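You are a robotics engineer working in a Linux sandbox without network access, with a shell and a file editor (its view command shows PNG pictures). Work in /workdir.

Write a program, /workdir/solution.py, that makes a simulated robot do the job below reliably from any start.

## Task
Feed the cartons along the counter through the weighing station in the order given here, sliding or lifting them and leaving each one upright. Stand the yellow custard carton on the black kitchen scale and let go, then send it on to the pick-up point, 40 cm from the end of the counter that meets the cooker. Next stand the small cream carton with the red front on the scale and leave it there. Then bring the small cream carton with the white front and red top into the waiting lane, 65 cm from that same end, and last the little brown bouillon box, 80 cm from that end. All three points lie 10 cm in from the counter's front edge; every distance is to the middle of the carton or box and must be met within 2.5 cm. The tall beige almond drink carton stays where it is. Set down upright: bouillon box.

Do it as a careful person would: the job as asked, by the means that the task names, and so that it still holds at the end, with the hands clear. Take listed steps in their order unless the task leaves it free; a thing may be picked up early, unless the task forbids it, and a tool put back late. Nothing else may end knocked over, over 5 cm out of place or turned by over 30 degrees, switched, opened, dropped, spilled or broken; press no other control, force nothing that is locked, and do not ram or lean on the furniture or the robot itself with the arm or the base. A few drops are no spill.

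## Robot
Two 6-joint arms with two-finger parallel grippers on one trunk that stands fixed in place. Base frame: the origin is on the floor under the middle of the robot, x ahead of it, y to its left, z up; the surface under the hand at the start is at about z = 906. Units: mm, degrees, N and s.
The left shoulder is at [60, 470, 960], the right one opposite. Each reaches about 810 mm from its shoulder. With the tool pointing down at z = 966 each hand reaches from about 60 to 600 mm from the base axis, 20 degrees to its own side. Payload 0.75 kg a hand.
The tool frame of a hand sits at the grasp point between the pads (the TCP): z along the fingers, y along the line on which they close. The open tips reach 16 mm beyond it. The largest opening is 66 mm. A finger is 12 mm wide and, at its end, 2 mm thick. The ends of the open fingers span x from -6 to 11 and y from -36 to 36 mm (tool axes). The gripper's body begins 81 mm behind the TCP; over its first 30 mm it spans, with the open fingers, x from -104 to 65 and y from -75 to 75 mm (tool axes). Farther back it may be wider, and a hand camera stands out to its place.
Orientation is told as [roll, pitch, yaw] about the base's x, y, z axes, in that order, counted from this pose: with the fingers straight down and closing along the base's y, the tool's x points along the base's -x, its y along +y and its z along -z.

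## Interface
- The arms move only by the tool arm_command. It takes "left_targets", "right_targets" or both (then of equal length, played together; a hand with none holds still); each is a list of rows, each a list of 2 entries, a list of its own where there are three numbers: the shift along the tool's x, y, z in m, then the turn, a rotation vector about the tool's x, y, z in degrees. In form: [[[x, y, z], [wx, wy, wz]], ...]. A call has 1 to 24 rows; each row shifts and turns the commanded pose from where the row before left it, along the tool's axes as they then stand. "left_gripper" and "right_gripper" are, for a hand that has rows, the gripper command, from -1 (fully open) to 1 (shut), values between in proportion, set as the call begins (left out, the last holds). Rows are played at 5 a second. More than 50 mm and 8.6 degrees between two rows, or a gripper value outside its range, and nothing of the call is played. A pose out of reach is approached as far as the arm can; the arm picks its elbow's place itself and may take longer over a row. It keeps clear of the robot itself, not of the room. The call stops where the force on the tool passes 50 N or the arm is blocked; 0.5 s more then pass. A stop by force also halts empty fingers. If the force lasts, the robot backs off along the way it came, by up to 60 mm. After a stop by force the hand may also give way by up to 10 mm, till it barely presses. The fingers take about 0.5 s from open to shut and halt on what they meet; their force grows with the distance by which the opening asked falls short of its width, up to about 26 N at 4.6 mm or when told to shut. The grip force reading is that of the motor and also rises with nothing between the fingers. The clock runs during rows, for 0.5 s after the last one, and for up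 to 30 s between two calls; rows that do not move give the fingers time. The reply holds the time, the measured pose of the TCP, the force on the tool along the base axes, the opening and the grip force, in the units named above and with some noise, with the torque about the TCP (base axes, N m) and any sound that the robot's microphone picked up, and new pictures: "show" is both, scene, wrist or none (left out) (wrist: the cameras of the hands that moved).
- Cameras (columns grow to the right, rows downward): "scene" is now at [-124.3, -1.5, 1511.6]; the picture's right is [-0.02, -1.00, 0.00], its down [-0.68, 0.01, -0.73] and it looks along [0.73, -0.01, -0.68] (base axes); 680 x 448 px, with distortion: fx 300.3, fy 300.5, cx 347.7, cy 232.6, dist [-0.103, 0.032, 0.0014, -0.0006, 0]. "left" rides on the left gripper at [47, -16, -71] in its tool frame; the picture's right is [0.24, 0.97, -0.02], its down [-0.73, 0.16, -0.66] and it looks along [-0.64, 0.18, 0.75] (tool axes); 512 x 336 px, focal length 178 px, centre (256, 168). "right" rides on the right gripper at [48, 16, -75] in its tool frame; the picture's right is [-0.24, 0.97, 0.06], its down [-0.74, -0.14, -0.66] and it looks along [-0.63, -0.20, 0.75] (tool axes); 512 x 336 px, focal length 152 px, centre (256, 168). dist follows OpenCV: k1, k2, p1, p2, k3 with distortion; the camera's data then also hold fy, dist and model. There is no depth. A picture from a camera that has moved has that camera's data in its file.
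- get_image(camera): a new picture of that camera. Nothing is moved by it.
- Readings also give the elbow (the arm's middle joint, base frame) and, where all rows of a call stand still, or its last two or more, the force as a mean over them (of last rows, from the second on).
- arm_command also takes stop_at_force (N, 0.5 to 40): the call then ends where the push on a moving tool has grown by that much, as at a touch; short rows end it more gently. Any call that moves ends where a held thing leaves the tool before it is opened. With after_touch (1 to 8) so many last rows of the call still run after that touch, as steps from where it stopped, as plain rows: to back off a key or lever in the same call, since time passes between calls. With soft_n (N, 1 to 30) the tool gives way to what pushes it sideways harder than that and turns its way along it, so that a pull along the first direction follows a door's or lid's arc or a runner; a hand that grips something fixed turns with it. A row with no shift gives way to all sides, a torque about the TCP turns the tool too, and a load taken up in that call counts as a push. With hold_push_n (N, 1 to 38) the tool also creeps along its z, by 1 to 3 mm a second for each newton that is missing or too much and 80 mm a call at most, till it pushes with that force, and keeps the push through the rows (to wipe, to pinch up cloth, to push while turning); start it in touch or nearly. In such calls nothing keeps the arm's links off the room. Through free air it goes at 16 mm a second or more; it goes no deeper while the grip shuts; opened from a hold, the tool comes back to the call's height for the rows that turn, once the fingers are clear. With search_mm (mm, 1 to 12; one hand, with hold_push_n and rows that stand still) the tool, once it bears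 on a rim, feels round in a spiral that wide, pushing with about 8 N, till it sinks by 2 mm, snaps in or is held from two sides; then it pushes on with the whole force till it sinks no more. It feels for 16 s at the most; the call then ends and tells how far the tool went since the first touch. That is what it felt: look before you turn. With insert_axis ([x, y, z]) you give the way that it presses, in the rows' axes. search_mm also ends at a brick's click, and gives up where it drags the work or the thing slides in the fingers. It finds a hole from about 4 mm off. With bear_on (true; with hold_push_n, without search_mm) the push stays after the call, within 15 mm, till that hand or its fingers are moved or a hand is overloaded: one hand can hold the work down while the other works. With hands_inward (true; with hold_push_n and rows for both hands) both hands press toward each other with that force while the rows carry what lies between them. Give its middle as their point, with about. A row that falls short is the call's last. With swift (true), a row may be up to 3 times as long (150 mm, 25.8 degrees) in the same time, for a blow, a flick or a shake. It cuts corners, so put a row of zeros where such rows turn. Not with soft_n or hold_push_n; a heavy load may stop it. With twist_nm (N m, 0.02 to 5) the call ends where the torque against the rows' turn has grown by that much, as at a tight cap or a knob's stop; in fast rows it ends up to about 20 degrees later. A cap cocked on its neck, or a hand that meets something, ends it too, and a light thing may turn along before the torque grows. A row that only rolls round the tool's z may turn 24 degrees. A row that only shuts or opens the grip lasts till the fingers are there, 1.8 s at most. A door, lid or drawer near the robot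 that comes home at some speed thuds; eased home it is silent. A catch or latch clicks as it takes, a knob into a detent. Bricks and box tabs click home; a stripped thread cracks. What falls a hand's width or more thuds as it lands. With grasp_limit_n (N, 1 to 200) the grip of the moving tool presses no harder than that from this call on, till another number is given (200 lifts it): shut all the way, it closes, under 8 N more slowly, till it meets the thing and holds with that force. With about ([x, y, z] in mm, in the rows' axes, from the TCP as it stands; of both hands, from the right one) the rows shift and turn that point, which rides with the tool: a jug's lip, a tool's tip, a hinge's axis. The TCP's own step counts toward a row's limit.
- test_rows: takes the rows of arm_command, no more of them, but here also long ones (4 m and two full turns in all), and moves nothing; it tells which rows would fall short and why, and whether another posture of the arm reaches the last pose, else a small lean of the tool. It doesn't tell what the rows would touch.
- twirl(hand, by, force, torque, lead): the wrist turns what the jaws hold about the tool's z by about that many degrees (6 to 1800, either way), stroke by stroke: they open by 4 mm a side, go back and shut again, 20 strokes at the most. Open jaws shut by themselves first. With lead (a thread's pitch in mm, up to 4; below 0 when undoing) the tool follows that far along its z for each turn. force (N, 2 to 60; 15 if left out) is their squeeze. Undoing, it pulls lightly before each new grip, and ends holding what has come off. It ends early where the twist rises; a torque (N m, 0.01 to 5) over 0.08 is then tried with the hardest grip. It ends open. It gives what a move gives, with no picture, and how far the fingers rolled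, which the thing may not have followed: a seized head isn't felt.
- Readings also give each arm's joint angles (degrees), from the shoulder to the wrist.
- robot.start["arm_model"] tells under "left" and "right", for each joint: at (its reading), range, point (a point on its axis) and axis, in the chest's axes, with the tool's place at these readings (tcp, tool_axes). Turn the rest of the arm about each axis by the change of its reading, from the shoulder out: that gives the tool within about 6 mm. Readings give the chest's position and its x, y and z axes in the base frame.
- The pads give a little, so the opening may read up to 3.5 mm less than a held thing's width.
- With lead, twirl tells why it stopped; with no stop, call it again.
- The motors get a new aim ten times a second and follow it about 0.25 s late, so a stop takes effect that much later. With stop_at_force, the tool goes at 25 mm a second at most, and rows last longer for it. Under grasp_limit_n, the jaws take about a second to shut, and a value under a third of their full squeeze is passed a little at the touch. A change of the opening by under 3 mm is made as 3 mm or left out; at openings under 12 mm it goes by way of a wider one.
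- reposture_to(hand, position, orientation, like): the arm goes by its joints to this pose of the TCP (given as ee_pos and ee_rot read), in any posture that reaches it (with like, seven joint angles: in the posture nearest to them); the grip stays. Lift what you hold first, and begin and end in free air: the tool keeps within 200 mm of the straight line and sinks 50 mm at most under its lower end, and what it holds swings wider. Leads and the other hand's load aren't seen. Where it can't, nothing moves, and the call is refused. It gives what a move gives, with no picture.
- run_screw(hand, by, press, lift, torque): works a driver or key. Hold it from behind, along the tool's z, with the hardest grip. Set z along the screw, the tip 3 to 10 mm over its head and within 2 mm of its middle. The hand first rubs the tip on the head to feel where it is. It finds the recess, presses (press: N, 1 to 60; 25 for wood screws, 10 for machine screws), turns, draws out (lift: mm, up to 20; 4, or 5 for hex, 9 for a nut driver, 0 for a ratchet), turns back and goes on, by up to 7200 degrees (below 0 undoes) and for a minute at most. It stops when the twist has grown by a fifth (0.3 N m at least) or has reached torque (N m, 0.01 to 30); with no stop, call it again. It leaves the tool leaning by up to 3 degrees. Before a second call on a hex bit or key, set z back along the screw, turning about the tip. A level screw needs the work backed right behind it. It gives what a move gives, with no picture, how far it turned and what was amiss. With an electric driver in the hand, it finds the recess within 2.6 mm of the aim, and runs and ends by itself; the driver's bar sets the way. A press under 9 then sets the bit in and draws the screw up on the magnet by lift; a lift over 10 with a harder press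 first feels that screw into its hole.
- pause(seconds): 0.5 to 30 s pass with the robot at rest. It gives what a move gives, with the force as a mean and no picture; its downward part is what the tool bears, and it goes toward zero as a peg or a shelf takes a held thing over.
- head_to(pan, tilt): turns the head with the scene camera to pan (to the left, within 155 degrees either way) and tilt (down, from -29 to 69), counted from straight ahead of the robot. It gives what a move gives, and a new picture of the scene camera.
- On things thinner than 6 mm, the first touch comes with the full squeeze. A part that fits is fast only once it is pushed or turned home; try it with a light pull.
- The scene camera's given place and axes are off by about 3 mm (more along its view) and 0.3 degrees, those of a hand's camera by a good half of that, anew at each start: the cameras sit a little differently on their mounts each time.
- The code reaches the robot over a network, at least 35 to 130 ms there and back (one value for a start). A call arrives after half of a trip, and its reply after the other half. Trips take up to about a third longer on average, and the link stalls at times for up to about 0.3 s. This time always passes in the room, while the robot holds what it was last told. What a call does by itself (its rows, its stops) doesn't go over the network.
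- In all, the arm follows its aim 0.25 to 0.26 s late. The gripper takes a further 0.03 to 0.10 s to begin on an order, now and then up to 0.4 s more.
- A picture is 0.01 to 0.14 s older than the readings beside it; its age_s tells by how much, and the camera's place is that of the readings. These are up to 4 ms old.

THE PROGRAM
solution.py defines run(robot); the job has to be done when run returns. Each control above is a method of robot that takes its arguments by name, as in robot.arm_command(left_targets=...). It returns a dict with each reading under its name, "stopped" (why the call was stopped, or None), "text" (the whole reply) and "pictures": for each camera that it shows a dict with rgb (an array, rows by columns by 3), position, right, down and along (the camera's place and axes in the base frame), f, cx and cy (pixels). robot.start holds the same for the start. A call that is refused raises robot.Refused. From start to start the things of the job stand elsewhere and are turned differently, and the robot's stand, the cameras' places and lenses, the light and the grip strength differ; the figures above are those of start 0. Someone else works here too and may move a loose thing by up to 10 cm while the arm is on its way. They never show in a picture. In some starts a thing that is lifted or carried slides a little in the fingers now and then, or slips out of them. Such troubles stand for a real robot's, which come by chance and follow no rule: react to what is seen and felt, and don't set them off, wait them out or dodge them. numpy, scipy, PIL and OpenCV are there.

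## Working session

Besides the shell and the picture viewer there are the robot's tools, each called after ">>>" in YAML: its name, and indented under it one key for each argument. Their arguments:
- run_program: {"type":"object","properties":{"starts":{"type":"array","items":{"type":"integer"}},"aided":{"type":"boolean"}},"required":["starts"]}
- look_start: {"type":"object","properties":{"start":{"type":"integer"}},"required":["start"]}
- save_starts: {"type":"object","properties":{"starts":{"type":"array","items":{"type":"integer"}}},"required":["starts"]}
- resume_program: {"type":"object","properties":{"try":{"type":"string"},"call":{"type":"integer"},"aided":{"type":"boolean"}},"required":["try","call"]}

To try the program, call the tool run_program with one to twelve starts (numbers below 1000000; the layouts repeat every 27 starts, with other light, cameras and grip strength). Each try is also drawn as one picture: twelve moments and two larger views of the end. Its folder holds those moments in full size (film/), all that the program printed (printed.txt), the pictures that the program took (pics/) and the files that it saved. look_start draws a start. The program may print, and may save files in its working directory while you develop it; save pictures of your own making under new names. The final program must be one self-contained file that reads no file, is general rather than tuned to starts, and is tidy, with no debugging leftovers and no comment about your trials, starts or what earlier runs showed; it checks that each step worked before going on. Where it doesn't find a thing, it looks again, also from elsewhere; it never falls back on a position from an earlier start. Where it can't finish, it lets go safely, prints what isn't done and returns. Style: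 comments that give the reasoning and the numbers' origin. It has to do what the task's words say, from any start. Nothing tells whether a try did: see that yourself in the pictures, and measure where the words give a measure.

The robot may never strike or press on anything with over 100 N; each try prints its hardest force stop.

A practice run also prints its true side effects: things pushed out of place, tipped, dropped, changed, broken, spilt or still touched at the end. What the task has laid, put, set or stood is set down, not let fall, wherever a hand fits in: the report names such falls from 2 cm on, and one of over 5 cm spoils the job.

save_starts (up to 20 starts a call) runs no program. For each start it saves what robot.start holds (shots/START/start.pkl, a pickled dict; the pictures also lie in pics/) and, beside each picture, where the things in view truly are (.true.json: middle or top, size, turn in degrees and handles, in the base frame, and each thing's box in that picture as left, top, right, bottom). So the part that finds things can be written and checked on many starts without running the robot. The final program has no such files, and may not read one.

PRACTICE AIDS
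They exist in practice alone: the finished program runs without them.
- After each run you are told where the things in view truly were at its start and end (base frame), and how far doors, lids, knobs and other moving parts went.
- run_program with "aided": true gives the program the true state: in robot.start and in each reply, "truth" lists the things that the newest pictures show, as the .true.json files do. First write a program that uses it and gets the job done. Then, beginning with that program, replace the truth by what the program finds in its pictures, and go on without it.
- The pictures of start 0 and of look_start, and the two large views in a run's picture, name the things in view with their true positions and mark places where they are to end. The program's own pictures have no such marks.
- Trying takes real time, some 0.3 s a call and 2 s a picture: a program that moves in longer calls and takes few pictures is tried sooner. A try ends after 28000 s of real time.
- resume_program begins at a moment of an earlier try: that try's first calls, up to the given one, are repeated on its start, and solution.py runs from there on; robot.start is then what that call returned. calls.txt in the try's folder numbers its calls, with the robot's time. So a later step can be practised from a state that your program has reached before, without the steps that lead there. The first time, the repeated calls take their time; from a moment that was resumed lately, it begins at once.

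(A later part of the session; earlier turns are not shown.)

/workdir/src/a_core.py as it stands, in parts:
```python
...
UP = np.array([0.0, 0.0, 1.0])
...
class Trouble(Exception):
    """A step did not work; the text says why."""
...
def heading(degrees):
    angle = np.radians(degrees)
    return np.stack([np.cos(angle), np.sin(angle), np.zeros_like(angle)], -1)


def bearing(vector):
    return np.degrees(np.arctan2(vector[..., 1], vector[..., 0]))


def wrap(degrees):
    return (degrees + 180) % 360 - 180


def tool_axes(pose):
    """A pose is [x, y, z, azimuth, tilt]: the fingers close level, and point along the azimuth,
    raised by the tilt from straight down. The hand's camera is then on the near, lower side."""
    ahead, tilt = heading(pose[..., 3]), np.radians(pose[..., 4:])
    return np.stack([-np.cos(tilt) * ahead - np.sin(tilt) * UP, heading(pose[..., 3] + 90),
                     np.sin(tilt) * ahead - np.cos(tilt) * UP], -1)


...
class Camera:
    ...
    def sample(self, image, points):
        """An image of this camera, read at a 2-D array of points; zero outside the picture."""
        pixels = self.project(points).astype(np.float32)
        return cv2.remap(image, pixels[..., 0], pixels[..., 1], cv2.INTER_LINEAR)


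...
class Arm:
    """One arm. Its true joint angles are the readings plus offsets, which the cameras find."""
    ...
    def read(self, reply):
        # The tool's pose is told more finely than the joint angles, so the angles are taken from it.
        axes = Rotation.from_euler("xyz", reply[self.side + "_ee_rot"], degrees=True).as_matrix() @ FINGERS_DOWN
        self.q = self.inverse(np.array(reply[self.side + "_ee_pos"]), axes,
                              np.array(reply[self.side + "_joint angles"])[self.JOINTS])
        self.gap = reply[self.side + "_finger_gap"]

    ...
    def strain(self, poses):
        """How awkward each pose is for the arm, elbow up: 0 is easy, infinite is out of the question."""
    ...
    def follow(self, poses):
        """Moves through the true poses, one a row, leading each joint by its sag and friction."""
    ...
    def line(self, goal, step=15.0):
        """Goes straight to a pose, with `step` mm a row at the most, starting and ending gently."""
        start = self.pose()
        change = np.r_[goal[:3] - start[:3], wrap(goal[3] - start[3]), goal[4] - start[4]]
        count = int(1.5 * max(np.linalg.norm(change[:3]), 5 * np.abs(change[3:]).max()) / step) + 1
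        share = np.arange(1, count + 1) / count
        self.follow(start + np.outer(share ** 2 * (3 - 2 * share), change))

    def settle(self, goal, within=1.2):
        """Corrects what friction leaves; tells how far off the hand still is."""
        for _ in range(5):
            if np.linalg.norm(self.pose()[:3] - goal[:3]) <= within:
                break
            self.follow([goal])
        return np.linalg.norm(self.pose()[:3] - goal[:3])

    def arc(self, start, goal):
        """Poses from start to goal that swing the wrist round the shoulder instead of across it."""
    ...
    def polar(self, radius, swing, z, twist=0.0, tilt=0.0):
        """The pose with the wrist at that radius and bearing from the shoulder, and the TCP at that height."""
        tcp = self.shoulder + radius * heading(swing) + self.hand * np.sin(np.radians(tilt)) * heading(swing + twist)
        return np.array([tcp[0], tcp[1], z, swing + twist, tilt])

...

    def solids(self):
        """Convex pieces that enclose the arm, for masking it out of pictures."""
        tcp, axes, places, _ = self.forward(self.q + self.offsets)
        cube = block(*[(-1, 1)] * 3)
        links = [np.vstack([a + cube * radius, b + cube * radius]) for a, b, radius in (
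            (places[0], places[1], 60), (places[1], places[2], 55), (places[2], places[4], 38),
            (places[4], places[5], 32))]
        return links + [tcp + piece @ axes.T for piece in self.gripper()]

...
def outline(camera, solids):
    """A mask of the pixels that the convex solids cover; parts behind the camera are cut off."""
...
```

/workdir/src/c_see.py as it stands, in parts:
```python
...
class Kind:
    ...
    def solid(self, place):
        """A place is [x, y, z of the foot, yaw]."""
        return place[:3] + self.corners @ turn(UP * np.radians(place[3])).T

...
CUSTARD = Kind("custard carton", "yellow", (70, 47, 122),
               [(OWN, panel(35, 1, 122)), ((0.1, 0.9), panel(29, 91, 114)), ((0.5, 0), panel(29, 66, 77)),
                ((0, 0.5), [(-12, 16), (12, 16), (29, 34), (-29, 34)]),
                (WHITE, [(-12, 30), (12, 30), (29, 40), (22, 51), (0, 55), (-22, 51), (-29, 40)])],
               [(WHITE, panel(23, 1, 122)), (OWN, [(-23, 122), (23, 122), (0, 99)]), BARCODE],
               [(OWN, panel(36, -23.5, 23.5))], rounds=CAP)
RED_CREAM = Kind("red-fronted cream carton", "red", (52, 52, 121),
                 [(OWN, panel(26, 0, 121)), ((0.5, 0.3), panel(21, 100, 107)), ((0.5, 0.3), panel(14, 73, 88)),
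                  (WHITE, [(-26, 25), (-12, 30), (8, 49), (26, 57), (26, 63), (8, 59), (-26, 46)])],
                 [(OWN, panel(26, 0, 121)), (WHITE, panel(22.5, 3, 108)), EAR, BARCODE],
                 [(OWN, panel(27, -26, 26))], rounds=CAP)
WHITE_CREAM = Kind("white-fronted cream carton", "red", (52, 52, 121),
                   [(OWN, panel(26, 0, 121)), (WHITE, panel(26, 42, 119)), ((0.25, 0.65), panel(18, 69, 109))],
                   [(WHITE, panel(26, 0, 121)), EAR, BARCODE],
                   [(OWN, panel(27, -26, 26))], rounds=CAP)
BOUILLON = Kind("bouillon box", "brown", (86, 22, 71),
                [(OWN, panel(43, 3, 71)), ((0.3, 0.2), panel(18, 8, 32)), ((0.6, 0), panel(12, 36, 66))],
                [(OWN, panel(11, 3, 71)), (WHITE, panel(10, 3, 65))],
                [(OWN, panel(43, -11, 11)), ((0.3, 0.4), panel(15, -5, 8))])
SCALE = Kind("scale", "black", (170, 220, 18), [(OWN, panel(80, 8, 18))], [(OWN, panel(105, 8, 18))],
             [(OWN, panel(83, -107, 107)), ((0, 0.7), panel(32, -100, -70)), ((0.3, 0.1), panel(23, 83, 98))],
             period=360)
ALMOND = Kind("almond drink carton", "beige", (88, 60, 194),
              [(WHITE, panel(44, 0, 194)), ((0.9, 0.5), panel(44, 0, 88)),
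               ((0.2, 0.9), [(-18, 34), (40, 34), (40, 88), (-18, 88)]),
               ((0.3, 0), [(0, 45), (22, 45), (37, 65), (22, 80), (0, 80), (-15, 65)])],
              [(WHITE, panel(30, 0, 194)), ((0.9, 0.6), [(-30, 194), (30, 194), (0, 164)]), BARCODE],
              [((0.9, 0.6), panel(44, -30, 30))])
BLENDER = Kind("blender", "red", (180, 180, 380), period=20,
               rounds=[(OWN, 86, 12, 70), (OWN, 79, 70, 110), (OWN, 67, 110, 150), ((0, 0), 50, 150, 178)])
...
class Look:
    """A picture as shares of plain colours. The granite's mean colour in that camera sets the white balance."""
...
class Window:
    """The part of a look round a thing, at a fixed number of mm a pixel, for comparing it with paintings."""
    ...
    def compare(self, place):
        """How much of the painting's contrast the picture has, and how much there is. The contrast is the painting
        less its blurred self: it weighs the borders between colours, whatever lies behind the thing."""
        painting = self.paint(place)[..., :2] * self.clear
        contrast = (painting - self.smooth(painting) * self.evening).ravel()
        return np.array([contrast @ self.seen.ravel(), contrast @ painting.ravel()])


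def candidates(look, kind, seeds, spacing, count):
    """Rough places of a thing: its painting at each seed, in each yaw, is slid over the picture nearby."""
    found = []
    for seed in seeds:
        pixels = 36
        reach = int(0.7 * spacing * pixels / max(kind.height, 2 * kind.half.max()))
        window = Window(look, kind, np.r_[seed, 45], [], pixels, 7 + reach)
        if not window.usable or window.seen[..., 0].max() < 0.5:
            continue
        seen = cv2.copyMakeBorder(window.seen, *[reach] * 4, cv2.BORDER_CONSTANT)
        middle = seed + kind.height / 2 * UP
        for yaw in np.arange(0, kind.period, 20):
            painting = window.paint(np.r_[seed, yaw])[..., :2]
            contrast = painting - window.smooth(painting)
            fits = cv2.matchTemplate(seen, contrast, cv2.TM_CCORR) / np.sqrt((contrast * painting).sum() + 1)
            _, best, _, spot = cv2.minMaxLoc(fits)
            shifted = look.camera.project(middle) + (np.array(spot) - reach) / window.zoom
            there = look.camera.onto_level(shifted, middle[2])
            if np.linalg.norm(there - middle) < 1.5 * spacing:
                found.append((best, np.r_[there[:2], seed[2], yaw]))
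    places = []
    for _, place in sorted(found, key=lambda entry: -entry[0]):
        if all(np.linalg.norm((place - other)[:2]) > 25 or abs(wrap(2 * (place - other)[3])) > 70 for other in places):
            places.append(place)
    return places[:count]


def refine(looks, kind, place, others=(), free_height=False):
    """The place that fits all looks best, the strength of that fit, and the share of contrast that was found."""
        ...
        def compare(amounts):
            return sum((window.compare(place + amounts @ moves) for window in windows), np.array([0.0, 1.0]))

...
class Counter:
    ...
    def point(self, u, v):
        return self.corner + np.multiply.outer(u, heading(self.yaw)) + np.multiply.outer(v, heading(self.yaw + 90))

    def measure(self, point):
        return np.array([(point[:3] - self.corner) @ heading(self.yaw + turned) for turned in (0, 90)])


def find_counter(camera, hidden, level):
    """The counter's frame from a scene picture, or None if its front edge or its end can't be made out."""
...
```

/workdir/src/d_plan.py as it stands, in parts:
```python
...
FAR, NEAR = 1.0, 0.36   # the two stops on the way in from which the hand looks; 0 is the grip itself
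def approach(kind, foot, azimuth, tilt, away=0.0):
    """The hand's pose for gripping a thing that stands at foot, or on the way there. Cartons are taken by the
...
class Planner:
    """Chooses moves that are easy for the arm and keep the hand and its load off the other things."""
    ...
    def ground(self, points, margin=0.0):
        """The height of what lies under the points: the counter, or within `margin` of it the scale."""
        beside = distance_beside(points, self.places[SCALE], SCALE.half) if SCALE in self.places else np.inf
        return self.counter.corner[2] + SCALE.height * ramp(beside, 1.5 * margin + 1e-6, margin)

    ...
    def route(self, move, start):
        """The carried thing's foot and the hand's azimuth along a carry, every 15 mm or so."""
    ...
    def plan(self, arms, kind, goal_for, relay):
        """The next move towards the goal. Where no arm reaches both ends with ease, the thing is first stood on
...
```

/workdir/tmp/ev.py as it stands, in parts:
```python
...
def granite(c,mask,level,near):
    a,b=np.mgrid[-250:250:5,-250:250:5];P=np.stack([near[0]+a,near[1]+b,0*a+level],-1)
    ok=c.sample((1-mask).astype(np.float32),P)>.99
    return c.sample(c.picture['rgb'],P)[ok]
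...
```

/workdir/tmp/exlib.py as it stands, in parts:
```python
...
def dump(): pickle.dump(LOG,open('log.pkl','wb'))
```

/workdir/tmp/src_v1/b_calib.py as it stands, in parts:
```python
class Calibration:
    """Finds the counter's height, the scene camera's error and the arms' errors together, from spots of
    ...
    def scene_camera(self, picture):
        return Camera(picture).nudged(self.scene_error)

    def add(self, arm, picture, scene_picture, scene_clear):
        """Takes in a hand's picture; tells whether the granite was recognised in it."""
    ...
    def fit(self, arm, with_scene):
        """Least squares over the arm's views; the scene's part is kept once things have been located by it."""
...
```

```bash
cd /workdir && cat > src/e_job.py <<'E'


# ---------------------------------------------------------------- the job

CREAMS = (RED_CREAM, WHITE_CREAM)
NEEDED = (CUSTARD, *CREAMS, BOUILLON, SCALE)
PAN = "the scale"
# From the task: what goes where, in order; a number is the distance from the cooker's end, 100 mm in from the edge.
STEPS = [(CUSTARD, PAN), (CUSTARD, 400), (RED_CREAM, PAN), (WHITE_CREAM, 650), (BOUILLON, 800)]


class Job:
    PARK = 1180.0   # the TCP's height when it is to be out of the way: over every carton and the pot on the cooker
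    FOUND = 0.36    # a thing counts as seen with this share of its contrast; in plain view it has 0.5 to 0.8

    def __init__(self, robot):
        self.robot = robot
        self.left, self.right = self.arms = Arm(robot, "left"), Arm(robot, "right")
        self.calibration = Calibration()
        self.counter = self.planner = self.backdrop = None
        self.granite = {}   # the counter's mean colour in each camera
        self.places = {}    # where each kind of thing was last seen

    # ------------------------------------------------------------ pictures

    def scene_shot(self, picture=None):
        """The scene camera with a new picture, and what the arms hide of it."""
        picture = picture or self.robot.get_image(camera="scene")["pictures"]["scene"]
        camera = self.calibration.scene_camera(picture)
        return camera, outline(camera, self.left.solids() + self.right.solids())

    def hand_shot(self, arm):
        reply = self.robot.get_image(camera=arm.side)
        arm.read(reply)
        camera = arm.camera(reply["pictures"][arm.side], arm.q)
        return camera, outline(camera, arm.solids()[-5:-1])

    def scene_look(self):
        return Look(*self.scene_shot(), self.granite["scene"])

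    def hand_look(self, arm):
        return Look(*self.hand_shot(arm), self.granite[arm.side])

    def granite_colour(self, shots):
        spots = self.counter.point(*np.mgrid[50:1000:5, 20:250:5])
        return np.median(np.vstack([camera.sample(camera.picture["rgb"], spots)[camera.sample(1 - hidden, spots) > 0]
                                    for camera, hidden in shots]), 0)

    # ------------------------------------------------------------ finding things

    def others(self, *but):
        return [kind.solid(place) for kind, place in self.places.items() if kind not in (*but, SCALE, BLENDER)]

    def standing(self, kind, place):
        """The place, with the foot on whatever lies under it."""
        z = self.counter.corner[2] if kind is SCALE else self.planner.ground(place[:3])
        return np.r_[place[:2], z, place[3]]

    def fits(self, looks, kind, guesses):
        """The guesses, refined in all looks: those that are free spots of the counter, the strongest first."""
        good = []
        for guess in guesses:
            place, strength, share = refine(looks, kind, self.standing(kind, guess), self.others(kind))
            u, v = self.counter.measure(place)
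            taken = any(np.linalg.norm((place - there)[:2]) < kind.half.min() + other.half.min() - 12
                        for other, there in self.places.items() if SCALE not in (kind, other) and other is not kind)
            least = (0.2, 8) if kind is ALMOND else (self.FOUND, 12)   # the pale carton hardly stands out from the wall
            if share > least[0] and strength > least[1] and 30 < u < 1130 and 0 < v < 600 and not taken:
                good.append((strength, self.standing(kind, place)))
        return sorted(good, key=lambda fit: -fit[0])

    def search(self, looks):
        """Seeks every thing whose place isn't known, all over the counter."""
        def guesses(kind):
            found = []
            for look in looks:
                spacing = 120 if look.camera.position[2] > self.PARK + 200 else 80
                seeds = self.counter.point(*np.mgrid[130:1130:spacing, 60:570:spacing]).reshape(-1, 3)
                found += candidates(look, kind, seeds, spacing, 4)
            return found

        for kind in (SCALE, CUSTARD, *CREAMS, BOUILLON, BLENDER, ALMOND):
            if kind in self.places:
                continue
            if kind in CREAMS and not any(cream in self.places for cream in CREAMS):
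                # The two look much alike from the side, so each is tried at every spot and the best pair is taken.
                spots = [place + [0, 0, 0, yaw] for cream in CREAMS for place in guesses(cream) for yaw in (0, 90)]
                reds, whites = (self.fits(looks, cream, spots) for cream in CREAMS)
                pairs = [(red[0] + white[0], red[1], white[1]) for red in reds for white in whites
                         if np.linalg.norm((red[1] - white[1])[:2]) > 45]
                if pairs:
                    self.places.update(zip(CREAMS, max(pairs, key=lambda pair: pair[0])[1:]))
            elif kind is not WHITE_CREAM or RED_CREAM in self.places:
                for _, place in self.fits(looks, kind, guesses(kind))[:1]:
                    self.places[kind] = place

    def recheck(self, looks, kinds=NEEDED):
        """Measures anew the things that the looks show, and forgets those that are no longer where they were."""
        for kind in [kind for kind in kinds if kind in self.places]:
            place = self.places[kind]
            showing = [look for look in looks if in_view(look, kind, place, self.others(kind))]
            if showing:
                fits = self.fits(showing, kind, [place]) or self.fits(
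                    showing, kind, candidates(showing[0], kind, [place[:3]], 60, 3))
                if fits:
                    self.places[kind] = fits[0][1]
                else:
                    del self.places[kind]

    def missing(self):
        return [kind for kind in NEEDED if kind not in self.places]

    def find_missing(self, looks=()):
        """Seeks lost things in the looks at hand, then with the arms out of the way, then from the right hand."""
        if self.missing() and looks:
            self.search(looks)
        if self.missing():
            for arm in self.arms:
                self.park(arm)
            looks = [self.scene_look()]
            self.recheck(looks)
            self.search(looks)
        for u in (850, 600, 1000, 400):
            pose = np.r_[self.counter.point(u, -60) + 240 * UP, self.counter.yaw + 90, 15]
            if self.missing() and self.right.strain(pose) < 4:
                self.travel(self.right, pose)
                self.search([self.scene_look(), self.hand_look(self.right)])
        if self.missing():
            raise Trouble("not found standing: " + ", ".join(kind.name for kind in self.missing()))

    # ------------------------------------------------------------ getting ready

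    def prepare(self):
        """Finds the counter, calibrates the scene camera and the right arm, and finds the things."""
        for arm in self.arms:
            arm.line(np.r_[arm.pose()[:2], max(arm.pose()[2], self.PARK), arm.pose()[3:]], 40)
            self.park(arm)
        for pan in (0, -35, 30, -65):
            shot = self.scene_shot(self.robot.head_to(pan=pan, tilt=45)["pictures"]["scene"])
            self.counter = find_counter(*shot, self.calibration.level)
            if self.counter:
                break
        else:
            raise Trouble("the counter's front edge and end were not found")
        # Half way between both ends of the counter, the head has all of it in one picture.
        pan = bearing(self.counter.point(np.array([0.0, 1050.0]), 100) - shot[0].position).mean()
        camera, hidden = self.backdrop = self.scene_shot(self.robot.head_to(pan=pan, tilt=45)["pictures"]["scene"])
        self.counter = find_counter(camera, hidden, self.calibration.level) or self.counter
        self.planner = Planner(self.counter, self.places)
        self.granite["scene"] = self.granite_colour([self.backdrop])
        self.search([Look(camera, hidden, self.granite["scene"])])
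        looks = self.calibrate(self.right)
        # With the camera's error known, the counter and the things are measured once more.
        camera = self.calibration.scene_camera(camera.picture)
        self.counter = find_counter(camera, hidden, self.calibration.level) or find_counter(
            self.calibration.scene_camera(shot[0].picture), shot[1], self.calibration.level)
        if not self.counter:
            raise Trouble("the counter's front edge and end were lost")
        self.planner = Planner(self.counter, self.places)
        self.places.clear()
        self.search([Look(camera, hidden, self.granite["scene"])] + looks)
        self.find_missing([self.scene_look()])

    def calibrate(self, arm):
        """Shows the hand's camera the bare front of the counter from poses that differ in every joint. The first
        five are usually enough. Gives the looks that face the things."""
        ahead = bearing(self.counter.point(515 - 165 * arm.outward, 250) - arm.shoulder)
        inward, shots = -arm.outward, []
        for radius, swing, height, twist, tilt in (
                (395, 0, 240, 0, -5), (455, 20, 200, -40, 5), (465, 25, 200, 0, 50), (400, 15, 200, 55, 10),
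                (250, -10, 210, 15, 30), (330, 25, 230, -15, 15), (420, 35, 210, 20, 0), (300, 5, 200, 35, 0)):
            pose = arm.polar(radius, ahead + inward * swing, self.calibration.level + height, inward * twist, tilt)
            if len(shots) < 5 and self.planner.cost(arm, pose[None]) < 3:
                self.travel(arm, pose)
                camera, hidden = self.hand_shot(arm)
                if self.calibration.add(arm, camera.picture, self.backdrop[0].picture, self.bare_counter()):
                    self.calibration.fit(arm, with_scene=arm is self.right)
                    shots.append((camera.picture, arm.q.copy(), hidden))
        if len(shots) < 3:
            raise Trouble(f"the {arm.side} arm could not be calibrated on the counter")
        shots = [(arm.camera(picture, q), hidden) for picture, q, hidden in shots]
        self.granite[arm.side] = self.granite_colour(shots)
        return [Look(*shot, self.granite[arm.side]) for shot in shots
                if abs(wrap(bearing(shot[0].axes[:, 2]) - self.counter.yaw - 90)) < 45]

    def bare_counter(self):
        return 1 - self.backdrop[1].astype(np.float32)

    # ------------------------------------------------------------ moving the empty hands

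    def drawn_in(self, arm, pose):
        """A pose close to the shoulder and high up, on the bearing of the given one."""
        return arm.polar(200, bearing(pose[:3] - arm.hand * tool_axes(pose)[:, 2] - arm.shoulder), self.PARK)

    def park(self, arm):
        goal = arm.polar(200, 45 if arm is self.left else -90, self.PARK)
        if np.linalg.norm(arm.pose()[:3] - goal[:3]) > 50:
            self.go_through(arm, [self.drawn_in(arm, arm.pose()), goal])

    def go_through(self, arm, stops):
        stops = [arm.pose()] + stops
        arm.follow(np.vstack([arm.arc(a, b) for a, b in zip(stops, stops[1:])]))

    def travel(self, arm, goal):
        """Takes the hand to a pose over the counter: directly if that way is clear, else drawn in."""
        self.park(self.left if arm is self.right else self.right)
        now = arm.pose()
        ways = [[goal], [self.drawn_in(arm, goal), goal], [self.drawn_in(arm, now), self.drawn_in(arm, goal), goal]]

        def cost(way):
            poses = np.vstack([arm.arc(a, b) for a, b in zip([now] + way, way)])
            stray = self.counter.measure(now)[0] > 1050   # beyond lie the microwave and the other counter
            return self.planner.cost(arm, poses) + len(way) + 20 * (stray and len(way) == 1)

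        self.go_through(arm, min(ways, key=cost))

    # ------------------------------------------------------------ moving a thing

    def goal(self, where, arm=None):
        """The goal's point. An arm at a stretch aims up to 12 mm short of the middle of the 140 mm pan."""
        if where is not PAN:
            return self.counter.point(where, 100)
        scale = self.places[SCALE]
        pan = scale[:3] + 18 * heading(scale[3] + 90) + SCALE.height * UP   # the display takes up the front
        if arm is None:
            return pan
        out = pan - arm.shoulder
        return pan - np.clip(np.hypot(*out[:2]) - 670, 0, 12) * heading(bearing(out))

    def miss(self, kind, where):
        return np.linalg.norm((self.places[kind][:3] - self.goal(where))[:2])

    def deliver(self, kind, where):
        """Moves a thing until it is seen standing at its goal, well within the 25 mm that are allowed."""
        carries = 0
        for _ in range(12):
            self.find_missing()
            if self.miss(kind, where) < (20 if where is PAN or carries > 2 else 12):
                return
            fees = {arm: 0 if arm.side in self.granite else 1.5 for arm in self.arms}
            move = self.planner.plan(fees, kind, lambda arm: self.goal(where, arm), relay=carries < 3)
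            if move.arm.side not in self.granite:
                self.calibrate(move.arm)
            if self.pick(move):
                carries += 1
                self.carry(move)
        raise Trouble(f"the {kind.name} did not get to its place")

    def pick(self, move):
        """Goes in for the grip, looking twice on the way. False, with the hand clear, if things weren't as planned."""
        arm, kind = move.arm, move.kind

        def pose(place, away):
            azimuth = move.azimuths[0] + (0 if kind.capped else wrap(2 * (place - planned[kind])[3]) / 2)
            return approach(kind, place, azimuth, move.tilt, away)

        planned = dict(self.places)
        self.travel(arm, pose(planned[kind], FAR))
        far, scene = self.hand_look(arm), self.scene_look()
        self.recheck([scene, far], [other for other in NEEDED if other is not kind])
        self.recheck([far], [kind])
        self.find_missing([scene, far])
        if any(np.linalg.norm((self.places[other] - planned[other])[:2]) > 15 for other in NEEDED):
            return False
        place = self.places[kind]
        arm.line(pose(place, NEAR), 20)
        near = self.hand_look(arm)
        seen = refine([near, far], kind, place, self.others(kind), free_height=kind.capped)[0]
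        if share_seen(near, kind, seen, self.others(kind)) > 0.3 and np.linalg.norm((seen - place)[:3]) < 12:
            arm.line(pose(seen, 0.05), 12)
            if arm.settle(pose(seen, 0), 1.5) < 5:
                # The hard cap takes the full squeeze; the thin box gets what its few grams need.
                arm.grip(1, 200 if kind.capped else 6)
                if arm.holds(kind):
                    self.places[kind] = self.standing(kind, seen)
                    return True
        self.let_go(move, pose(place, FAR))
        return False

    def carry(self, move):
        """Lifts the thing just clear, takes it along its route, sets it down and looks where it stands."""
        arm, kind, start = move.arm, move.kind, self.places[move.kind]
        grip = arm.pose()
        feet, azimuths = self.planner.route(move, start)
        azimuths += wrap(grip[3] - azimuths[0])
        poses = np.array([approach(kind, foot, azimuth, grip[4]) for foot, azimuth in zip(feet, azimuths)])
        poses[:, 2] += grip[2] - approach(kind, start, grip[3], grip[4])[2]
        down = poses[-1] - np.r_[0, 0, move.lift + 1, 0, 0]
        try:
            arm.line(np.r_[grip[:2], poses[0, 2], grip[3:]], 6)
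            arm.settle(np.r_[grip[:2], poses[0, 2], grip[3:]], 3)
            for part in np.array_split(poses[1:], 1 + len(poses) // 12):
                arm.follow(part)
            arm.settle(poses[-1], 3)
            arm.line(down, 6)
            arm.settle(down, 2)
        except Trouble as trouble:
            print(f"Carrying the {kind.name} was cut short: {trouble}")
            now = arm.pose()
            if arm.holds(kind):
                arm.line(np.r_[now[:2], down[2] - move.goal[2] + self.planner.ground(now[:3]), now[3:]], 6)
        now = arm.pose()
        foot = now[:3] - approach(kind, np.zeros(3), now[3], now[4])[:3]
        self.places[kind] = self.standing(kind, np.r_[foot, start[3] + now[3] - grip[3]])
        self.let_go(move, approach(kind, foot, now[3], now[4], FAR))

    def let_go(self, move, back):
        """Opens the hand, draws it back, and looks where the thing stands."""
        move.arm.grip(-1)
        move.arm.line(back, 20)
        look = self.hand_look(move.arm)
        self.recheck([look], [move.kind])
        self.find_missing([look])

    def review(self):
        """With the hands clear, sees whether every thing is still in its place, and puts back what isn't."""
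        for _ in range(3):
            for arm in self.arms:
                self.park(arm)
            look = self.scene_look()
            self.recheck([look])
            self.find_missing([look])
            astray = [step for step in STEPS[1:] if self.miss(*step) > 21]
            if not astray:
                return
            for step in astray:
                self.deliver(*step)
        raise Trouble("not every thing stayed in its place")


def run(robot):
    job, done = Job(robot), 0
    try:
        job.prepare()
        for step in STEPS:
            job.deliver(*step)
            done += 1
        job.review()
    except (Trouble, robot.Refused) as trouble:
        print(f"Stopped: {trouble}.")
        for kind, where in STEPS[done:]:
            print(f"Not done: {kind.name} to {where if where is PAN else f'the point {where} mm from the cooker'}.")
E
python3 - <<'E'
s=open('/workdir/src/c_see.py').read()
s=s.replace('''def candidates(''','''def in_view(look, kind, place, others):
    """Whether the look should show a good third of the thing; the whole has a contrast of 1100 to 2000."""
    window = Window(look, kind, place, others, 100, 22)
    near = np.linalg.norm(place[:3] - look.camera.position) < 3.5 * look.camera.focal[0]   # 3.5 mm a pixel
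    return near and window.usable and window.compare(place)[1] > 650


def share_seen(look, kind, place, others):
    window = Window(look, kind, place, others, 100, 22)
    found, wanted = window.compare(place) if window.usable else (0, 0)
    return found / (wanted + 1)


def candidates(''')
open('/workdir/src/c_see.py','w').write(s)
s=open('/workdir/src/a_core.py').read()
s=s.replace('''    def solids(self):''','''    def holds(self, kind):
        """Whether the opening is that of a cap (27 mm) or the box (24 mm); the pads give by up to 3.5 mm."""
        return 19 < self.gap < 30

    def solids(self):''')
open('/workdir/src/a_core.py','w').write(s)
E
cat > src/z_dev.py <<'E'


# ---- development only
import pickle as _pk, time as _tm, traceback as _tb
class _Spy:
    def __init__(s, robot):
        s._r = robot; s.start = robot.start; s.Refused = robot.Refused; s.log = []; s.truth = robot.start.get('truth'); s._add('start', {}, robot.start); s.n = 0
    def _add(s, name, kw, r):
        r = dict(r); r.pop('text', None)
        if 'truth' in r: s.truth = r['truth']
        r['pictures'] = {k: {a: b for a, b in p.items() if a != 'rgb'} for k, p in r.get('pictures', {}).items()}
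        s.log.append((name, {k: v for k, v in kw.items() if 'targets' not in k}, r))
    def note(s, tag, data): s.log.append(('note', tag, data))
    def __getattr__(s, name):
        def call(**kw):
            r = getattr(s._r, name)(**kw); s.n += 1; s._add(name, kw, r); return r
        return call
_run = run
def run(robot):
    np.set_printoptions(precision=1, suppress=True, linewidth=200)
    spy = _Spy(robot); T = []; J = []
    def say(*a): T.append(f'{spy.n:3d} ' + ' '.join(str(x) for x in a))
    def wrap_(cls, name, after, before=None):
        f = getattr(cls, name)
        def g(s, *a, **k):
            b = before(s, *a, **k) if before else None
            try: r = f(s, *a, **k)
            except Exception as e: say('EXC in', name, repr(e)[:150]); raise
            after(s, r, b, *a, **k); return r
        setattr(cls, name, g)
    uv = lambda j, p: np.r_[j.counter.measure(p), p[2] - j.counter.corner[2], p[3:]].round().astype(int)
    show = lambda j: ' '.join(f'{k.name[:3]}{uv(j, p)}' for k, p in j.places.items())
    wrap_(Job, '__init__', lambda s, r, b, *a: J.append(s))
    wrap_(Arm, 'send', lambda s, r, b, aims, **o: spy.note('send', dict(side=s.side, aims=np.array(aims), q0=b[0], aim0=b[1], q=s.q.copy(), sense=s.sense.copy(), gap=s.gap, off=s.offsets.copy(), force=r[s.side + '_wrist_force'], o=o)), lambda s, *a, **k: (s.q.copy(), s.aim.copy()))
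    wrap_(Arm, 'settle', lambda s, r, b, g, w=1.2: say('   settle', b[0], '->', (s.pose() - g)[:3], spy.n - b[1]), lambda s, g, w=1.2: ((s.pose() - g)[:3], spy.n))
    wrap_(Job, 'search', lambda s, r, b, l: say('search', len(l), show(s), f'{_tm.process_time() - b:.0f}s'), lambda *a: _tm.process_time())
    wrap_(Job, 'recheck', lambda s, r, b, l, *a: say('  recheck', *[f"{k.name[:3]}{(s.places[k] - p)[[0, 1, 3]].round().astype(int) if k in s.places else ' LOST'}" for k, p in b.items() if s.places.get(k) is not p]), lambda s, *a: dict(s.places))
    wrap_(Job, 'calibrate', lambda s, r, b, a: say('calib', a.side, sum(v[0] is a for v in s.calibration.views), 'level', round(s.calibration.level, 1), a.offsets, a.mount_error, s.calibration.scene_error))
    wrap_(Planner, 'plan', lambda s, m, b, *a, **k: say('PLAN', m.kind.name[:5], m.arm.side, 'tilt', m.tilt, 'az', np.round(m.azimuths), 'via', uv(J[0], m.via)[:2], 'goal', uv(J[0], m.goal), 'lift', m.lift, f'{_tm.process_time() - b:.0f}s'), lambda *a, **k: _tm.process_time())
    wrap_(Job, 'pick', lambda s, r, b, m: say(' pick', r, 'gap', m.arm.gap))
    wrap_(Job, 'deliver', lambda s, r, b, k, w: say('DELIVERED', k.name[:5], w, round(s.miss(k, w), 1)))
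    wrap_(Job, 'review', lambda s, r, b: say('REVIEW', [round(s.miss(*x), 1) for x in STEPS[1:]], show(s), 'corner', s.counter.corner, round(s.counter.yaw, 2)))
    wrap_(Look, '__init__', lambda s, r, b, c, h, g: spy.note('look', dict(pos=c.position, axes=c.axes, given=c.picture['position'], mask=np.packbits(h), granite=g, n=spy.n, places={k.name: p for k, p in J[0].places.items()}, counter=(J[0].counter.corner, J[0].counter.yaw))))
    _refine = refine
    def ref(looks, kind, place, others=(), free_height=False):
        r = _refine(looks, kind, place, others, free_height)
        if free_height: say('  near', r[0] - place, round(r[1]), round(r[2], 2), round(share_seen(looks[0], kind, r[0], others), 2))
        return r
    globals()['refine'] = ref
    try: _run(spy)
    except Exception: print(_tb.format_exc()[-900:])
    finally:
        _pk.dump(spy.log, open('log.pkl', 'wb')); open('trace.txt', 'w').write('\n'.join(T) + '\n')
E
./build.sh a_core.py b_calib.py c_see.py d_plan.py e_job.py z_dev.py; wc -l solution.py
```

```text
1225 solution.py
```

>>> run_program:
  starts: [0]
  aided: true

```text
start 0: the program ran to its end; ended at 25 s after 9 calls; force stops 0; side effects: none; picture: runs/010_start0/film.png
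truly, at the start (base frame, mm): custard carton middle [501.0, -180.0, 972.0], turned -93.0 degrees; kitchen scale pan top [598.0, -10.0, 923.0], turned -94.0 degrees; counter worktop top [573.0, -10.0, 906.0], turned -90.0 degrees; light cream carton middle [506.0, -311.0, 972.0], turned -34.0 degrees; light cream carton middle [479.0, -391.0, 972.0], turned -8.0 degrees; bouillon box middle [397.0, -451.0, 941.0], turned -90.0 degrees; lid middle [479.0, -391.0, 1036.0], turned -8.0 degrees; lid middle [506.0, -311.0, 1036.0], turned -34.0 degrees; saucepan lid middle [412.0, 700.0, 1041.0], turned 0.0 degrees; lid middle [501.0, -180.0, 1036.0], turned -93.0 degrees; saucepan middle [496.0, 700.0, 974.0], turned 0.0 degrees; blender speed dial middle [625.0, -361.0, 990.0], turned to 0.0 degrees (shut 0.0, open 120.0); cooker oven dial middle [249.0, 619.0, 828.0], turned to 0.0 degrees (shut 0.0, open 260.0); blender jug middle [688.0, -434.0, 1158.0], turned -124.0 degrees; blender lid middle [702.0, -413.0, 1268.0], turned -124.0 degrees; wooden spatula middle [699.0, 417.0, 1063.0], turned 159.0 degrees
truly, at the end (base frame, mm): custard carton middle [501.0, -180.0, 972.0], turned -93.0 degrees; kitchen scale pan top [598.0, -10.0, 923.0], turned -94.0 degrees; counter worktop top [573.0, -10.0, 906.0], turned -90.0 degrees; light cream carton middle [506.0, -311.0, 972.0], turned -34.0 degrees; light cream carton middle [479.0, -391.0, 972.0], turned -8.0 degrees; bouillon box middle [397.0, -451.0, 941.0], turned -90.0 degrees; lid middle [506.0, -311.0, 1036.0], turned -34.0 degrees; lid middle [501.0, -180.0, 1036.0], turned -93.0 degrees; lid middle [479.0, -391.0, 1036.0], turned -8.0 degrees; saucepan lid middle [412.0, 700.0, 1041.0], turned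 0.0 degrees; blender speed dial middle [625.0, -361.0, 990.0], turned to 0.0 degrees (shut 0.0, open 120.0); kitchen scale tare button middle [491.0, -58.0, 925.0], slid to -0.0 (shut 0.0, open 2.0); saucepan middle [496.0, 700.0, 974.0], turned 0.0 degrees; cooker oven dial middle [249.0, 619.0, 828.0], turned to 0.0 degrees (shut 0.0, open 260.0); blender jug middle [688.0, -434.0, 1158.0], turned -124.0 degrees; cooker front right knob middle [248.0, 735.0, 828.0], turned to 0.0 degrees (shut 0.0, open 160.0)
truly, parts that move: blender speed dial turns from 0 (shut) to 120 (open) degrees: 0 at the start, 0 to 0 on the way, 0 at the end; cooker oven dial turns from 0 (shut) to 260 (open) degrees: 0 at the start, 0 to 0 on the way, 0 at the end; cooker front right knob turns from 0 (shut) to 160 (open) degrees: 0 at the start, 0 to 0 on the way, 0 at the end; cooker back right knob turns from 0 (shut) to 160 (open) degrees: 0 at the start, 0 to 0 on the way, 0 at the end; kitchen scale tare button slides from 0 (shut) to 2 (open) mm: -0 at the start, -0 to -0 on the way, -0 at the end
Traceback (most recent call last):
  File "solution.py", line 1222, in run
    try: _run(spy)
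         ~~~~^^^^^
  File "solution.py", line 1164, in run
    job.prepare()
    ~~~~~~~~~~~^^
  File "solution.py", line 982, in prepare
    looks = self.calibrate(self.right)
  File "solution.py", line 1199, in g
    try: r = f(s, *a, **k)
             ~^^^^^^^^^^^^
  File "solution.py", line 1005, in calibrate
    camera, hidden = self.hand_shot(arm)
                     ~~~~~~~~~~~~~~^^^^^
  File "solution.py", line 864, in hand_shot
    arm.read(reply)
    ~~~~~~~~^^^^^^^
  File "solution.py", line 154, in read
    axes = Rotation.from_euler("xyz", reply[self.side + "_ee_rot"], degrees=True).as_matrix() @ FINGERS_DOWN
                                      ~~~~~^^^^^^^^^^^^^^^^^^^^^^^
KeyError: 'right_ee_rot'
```

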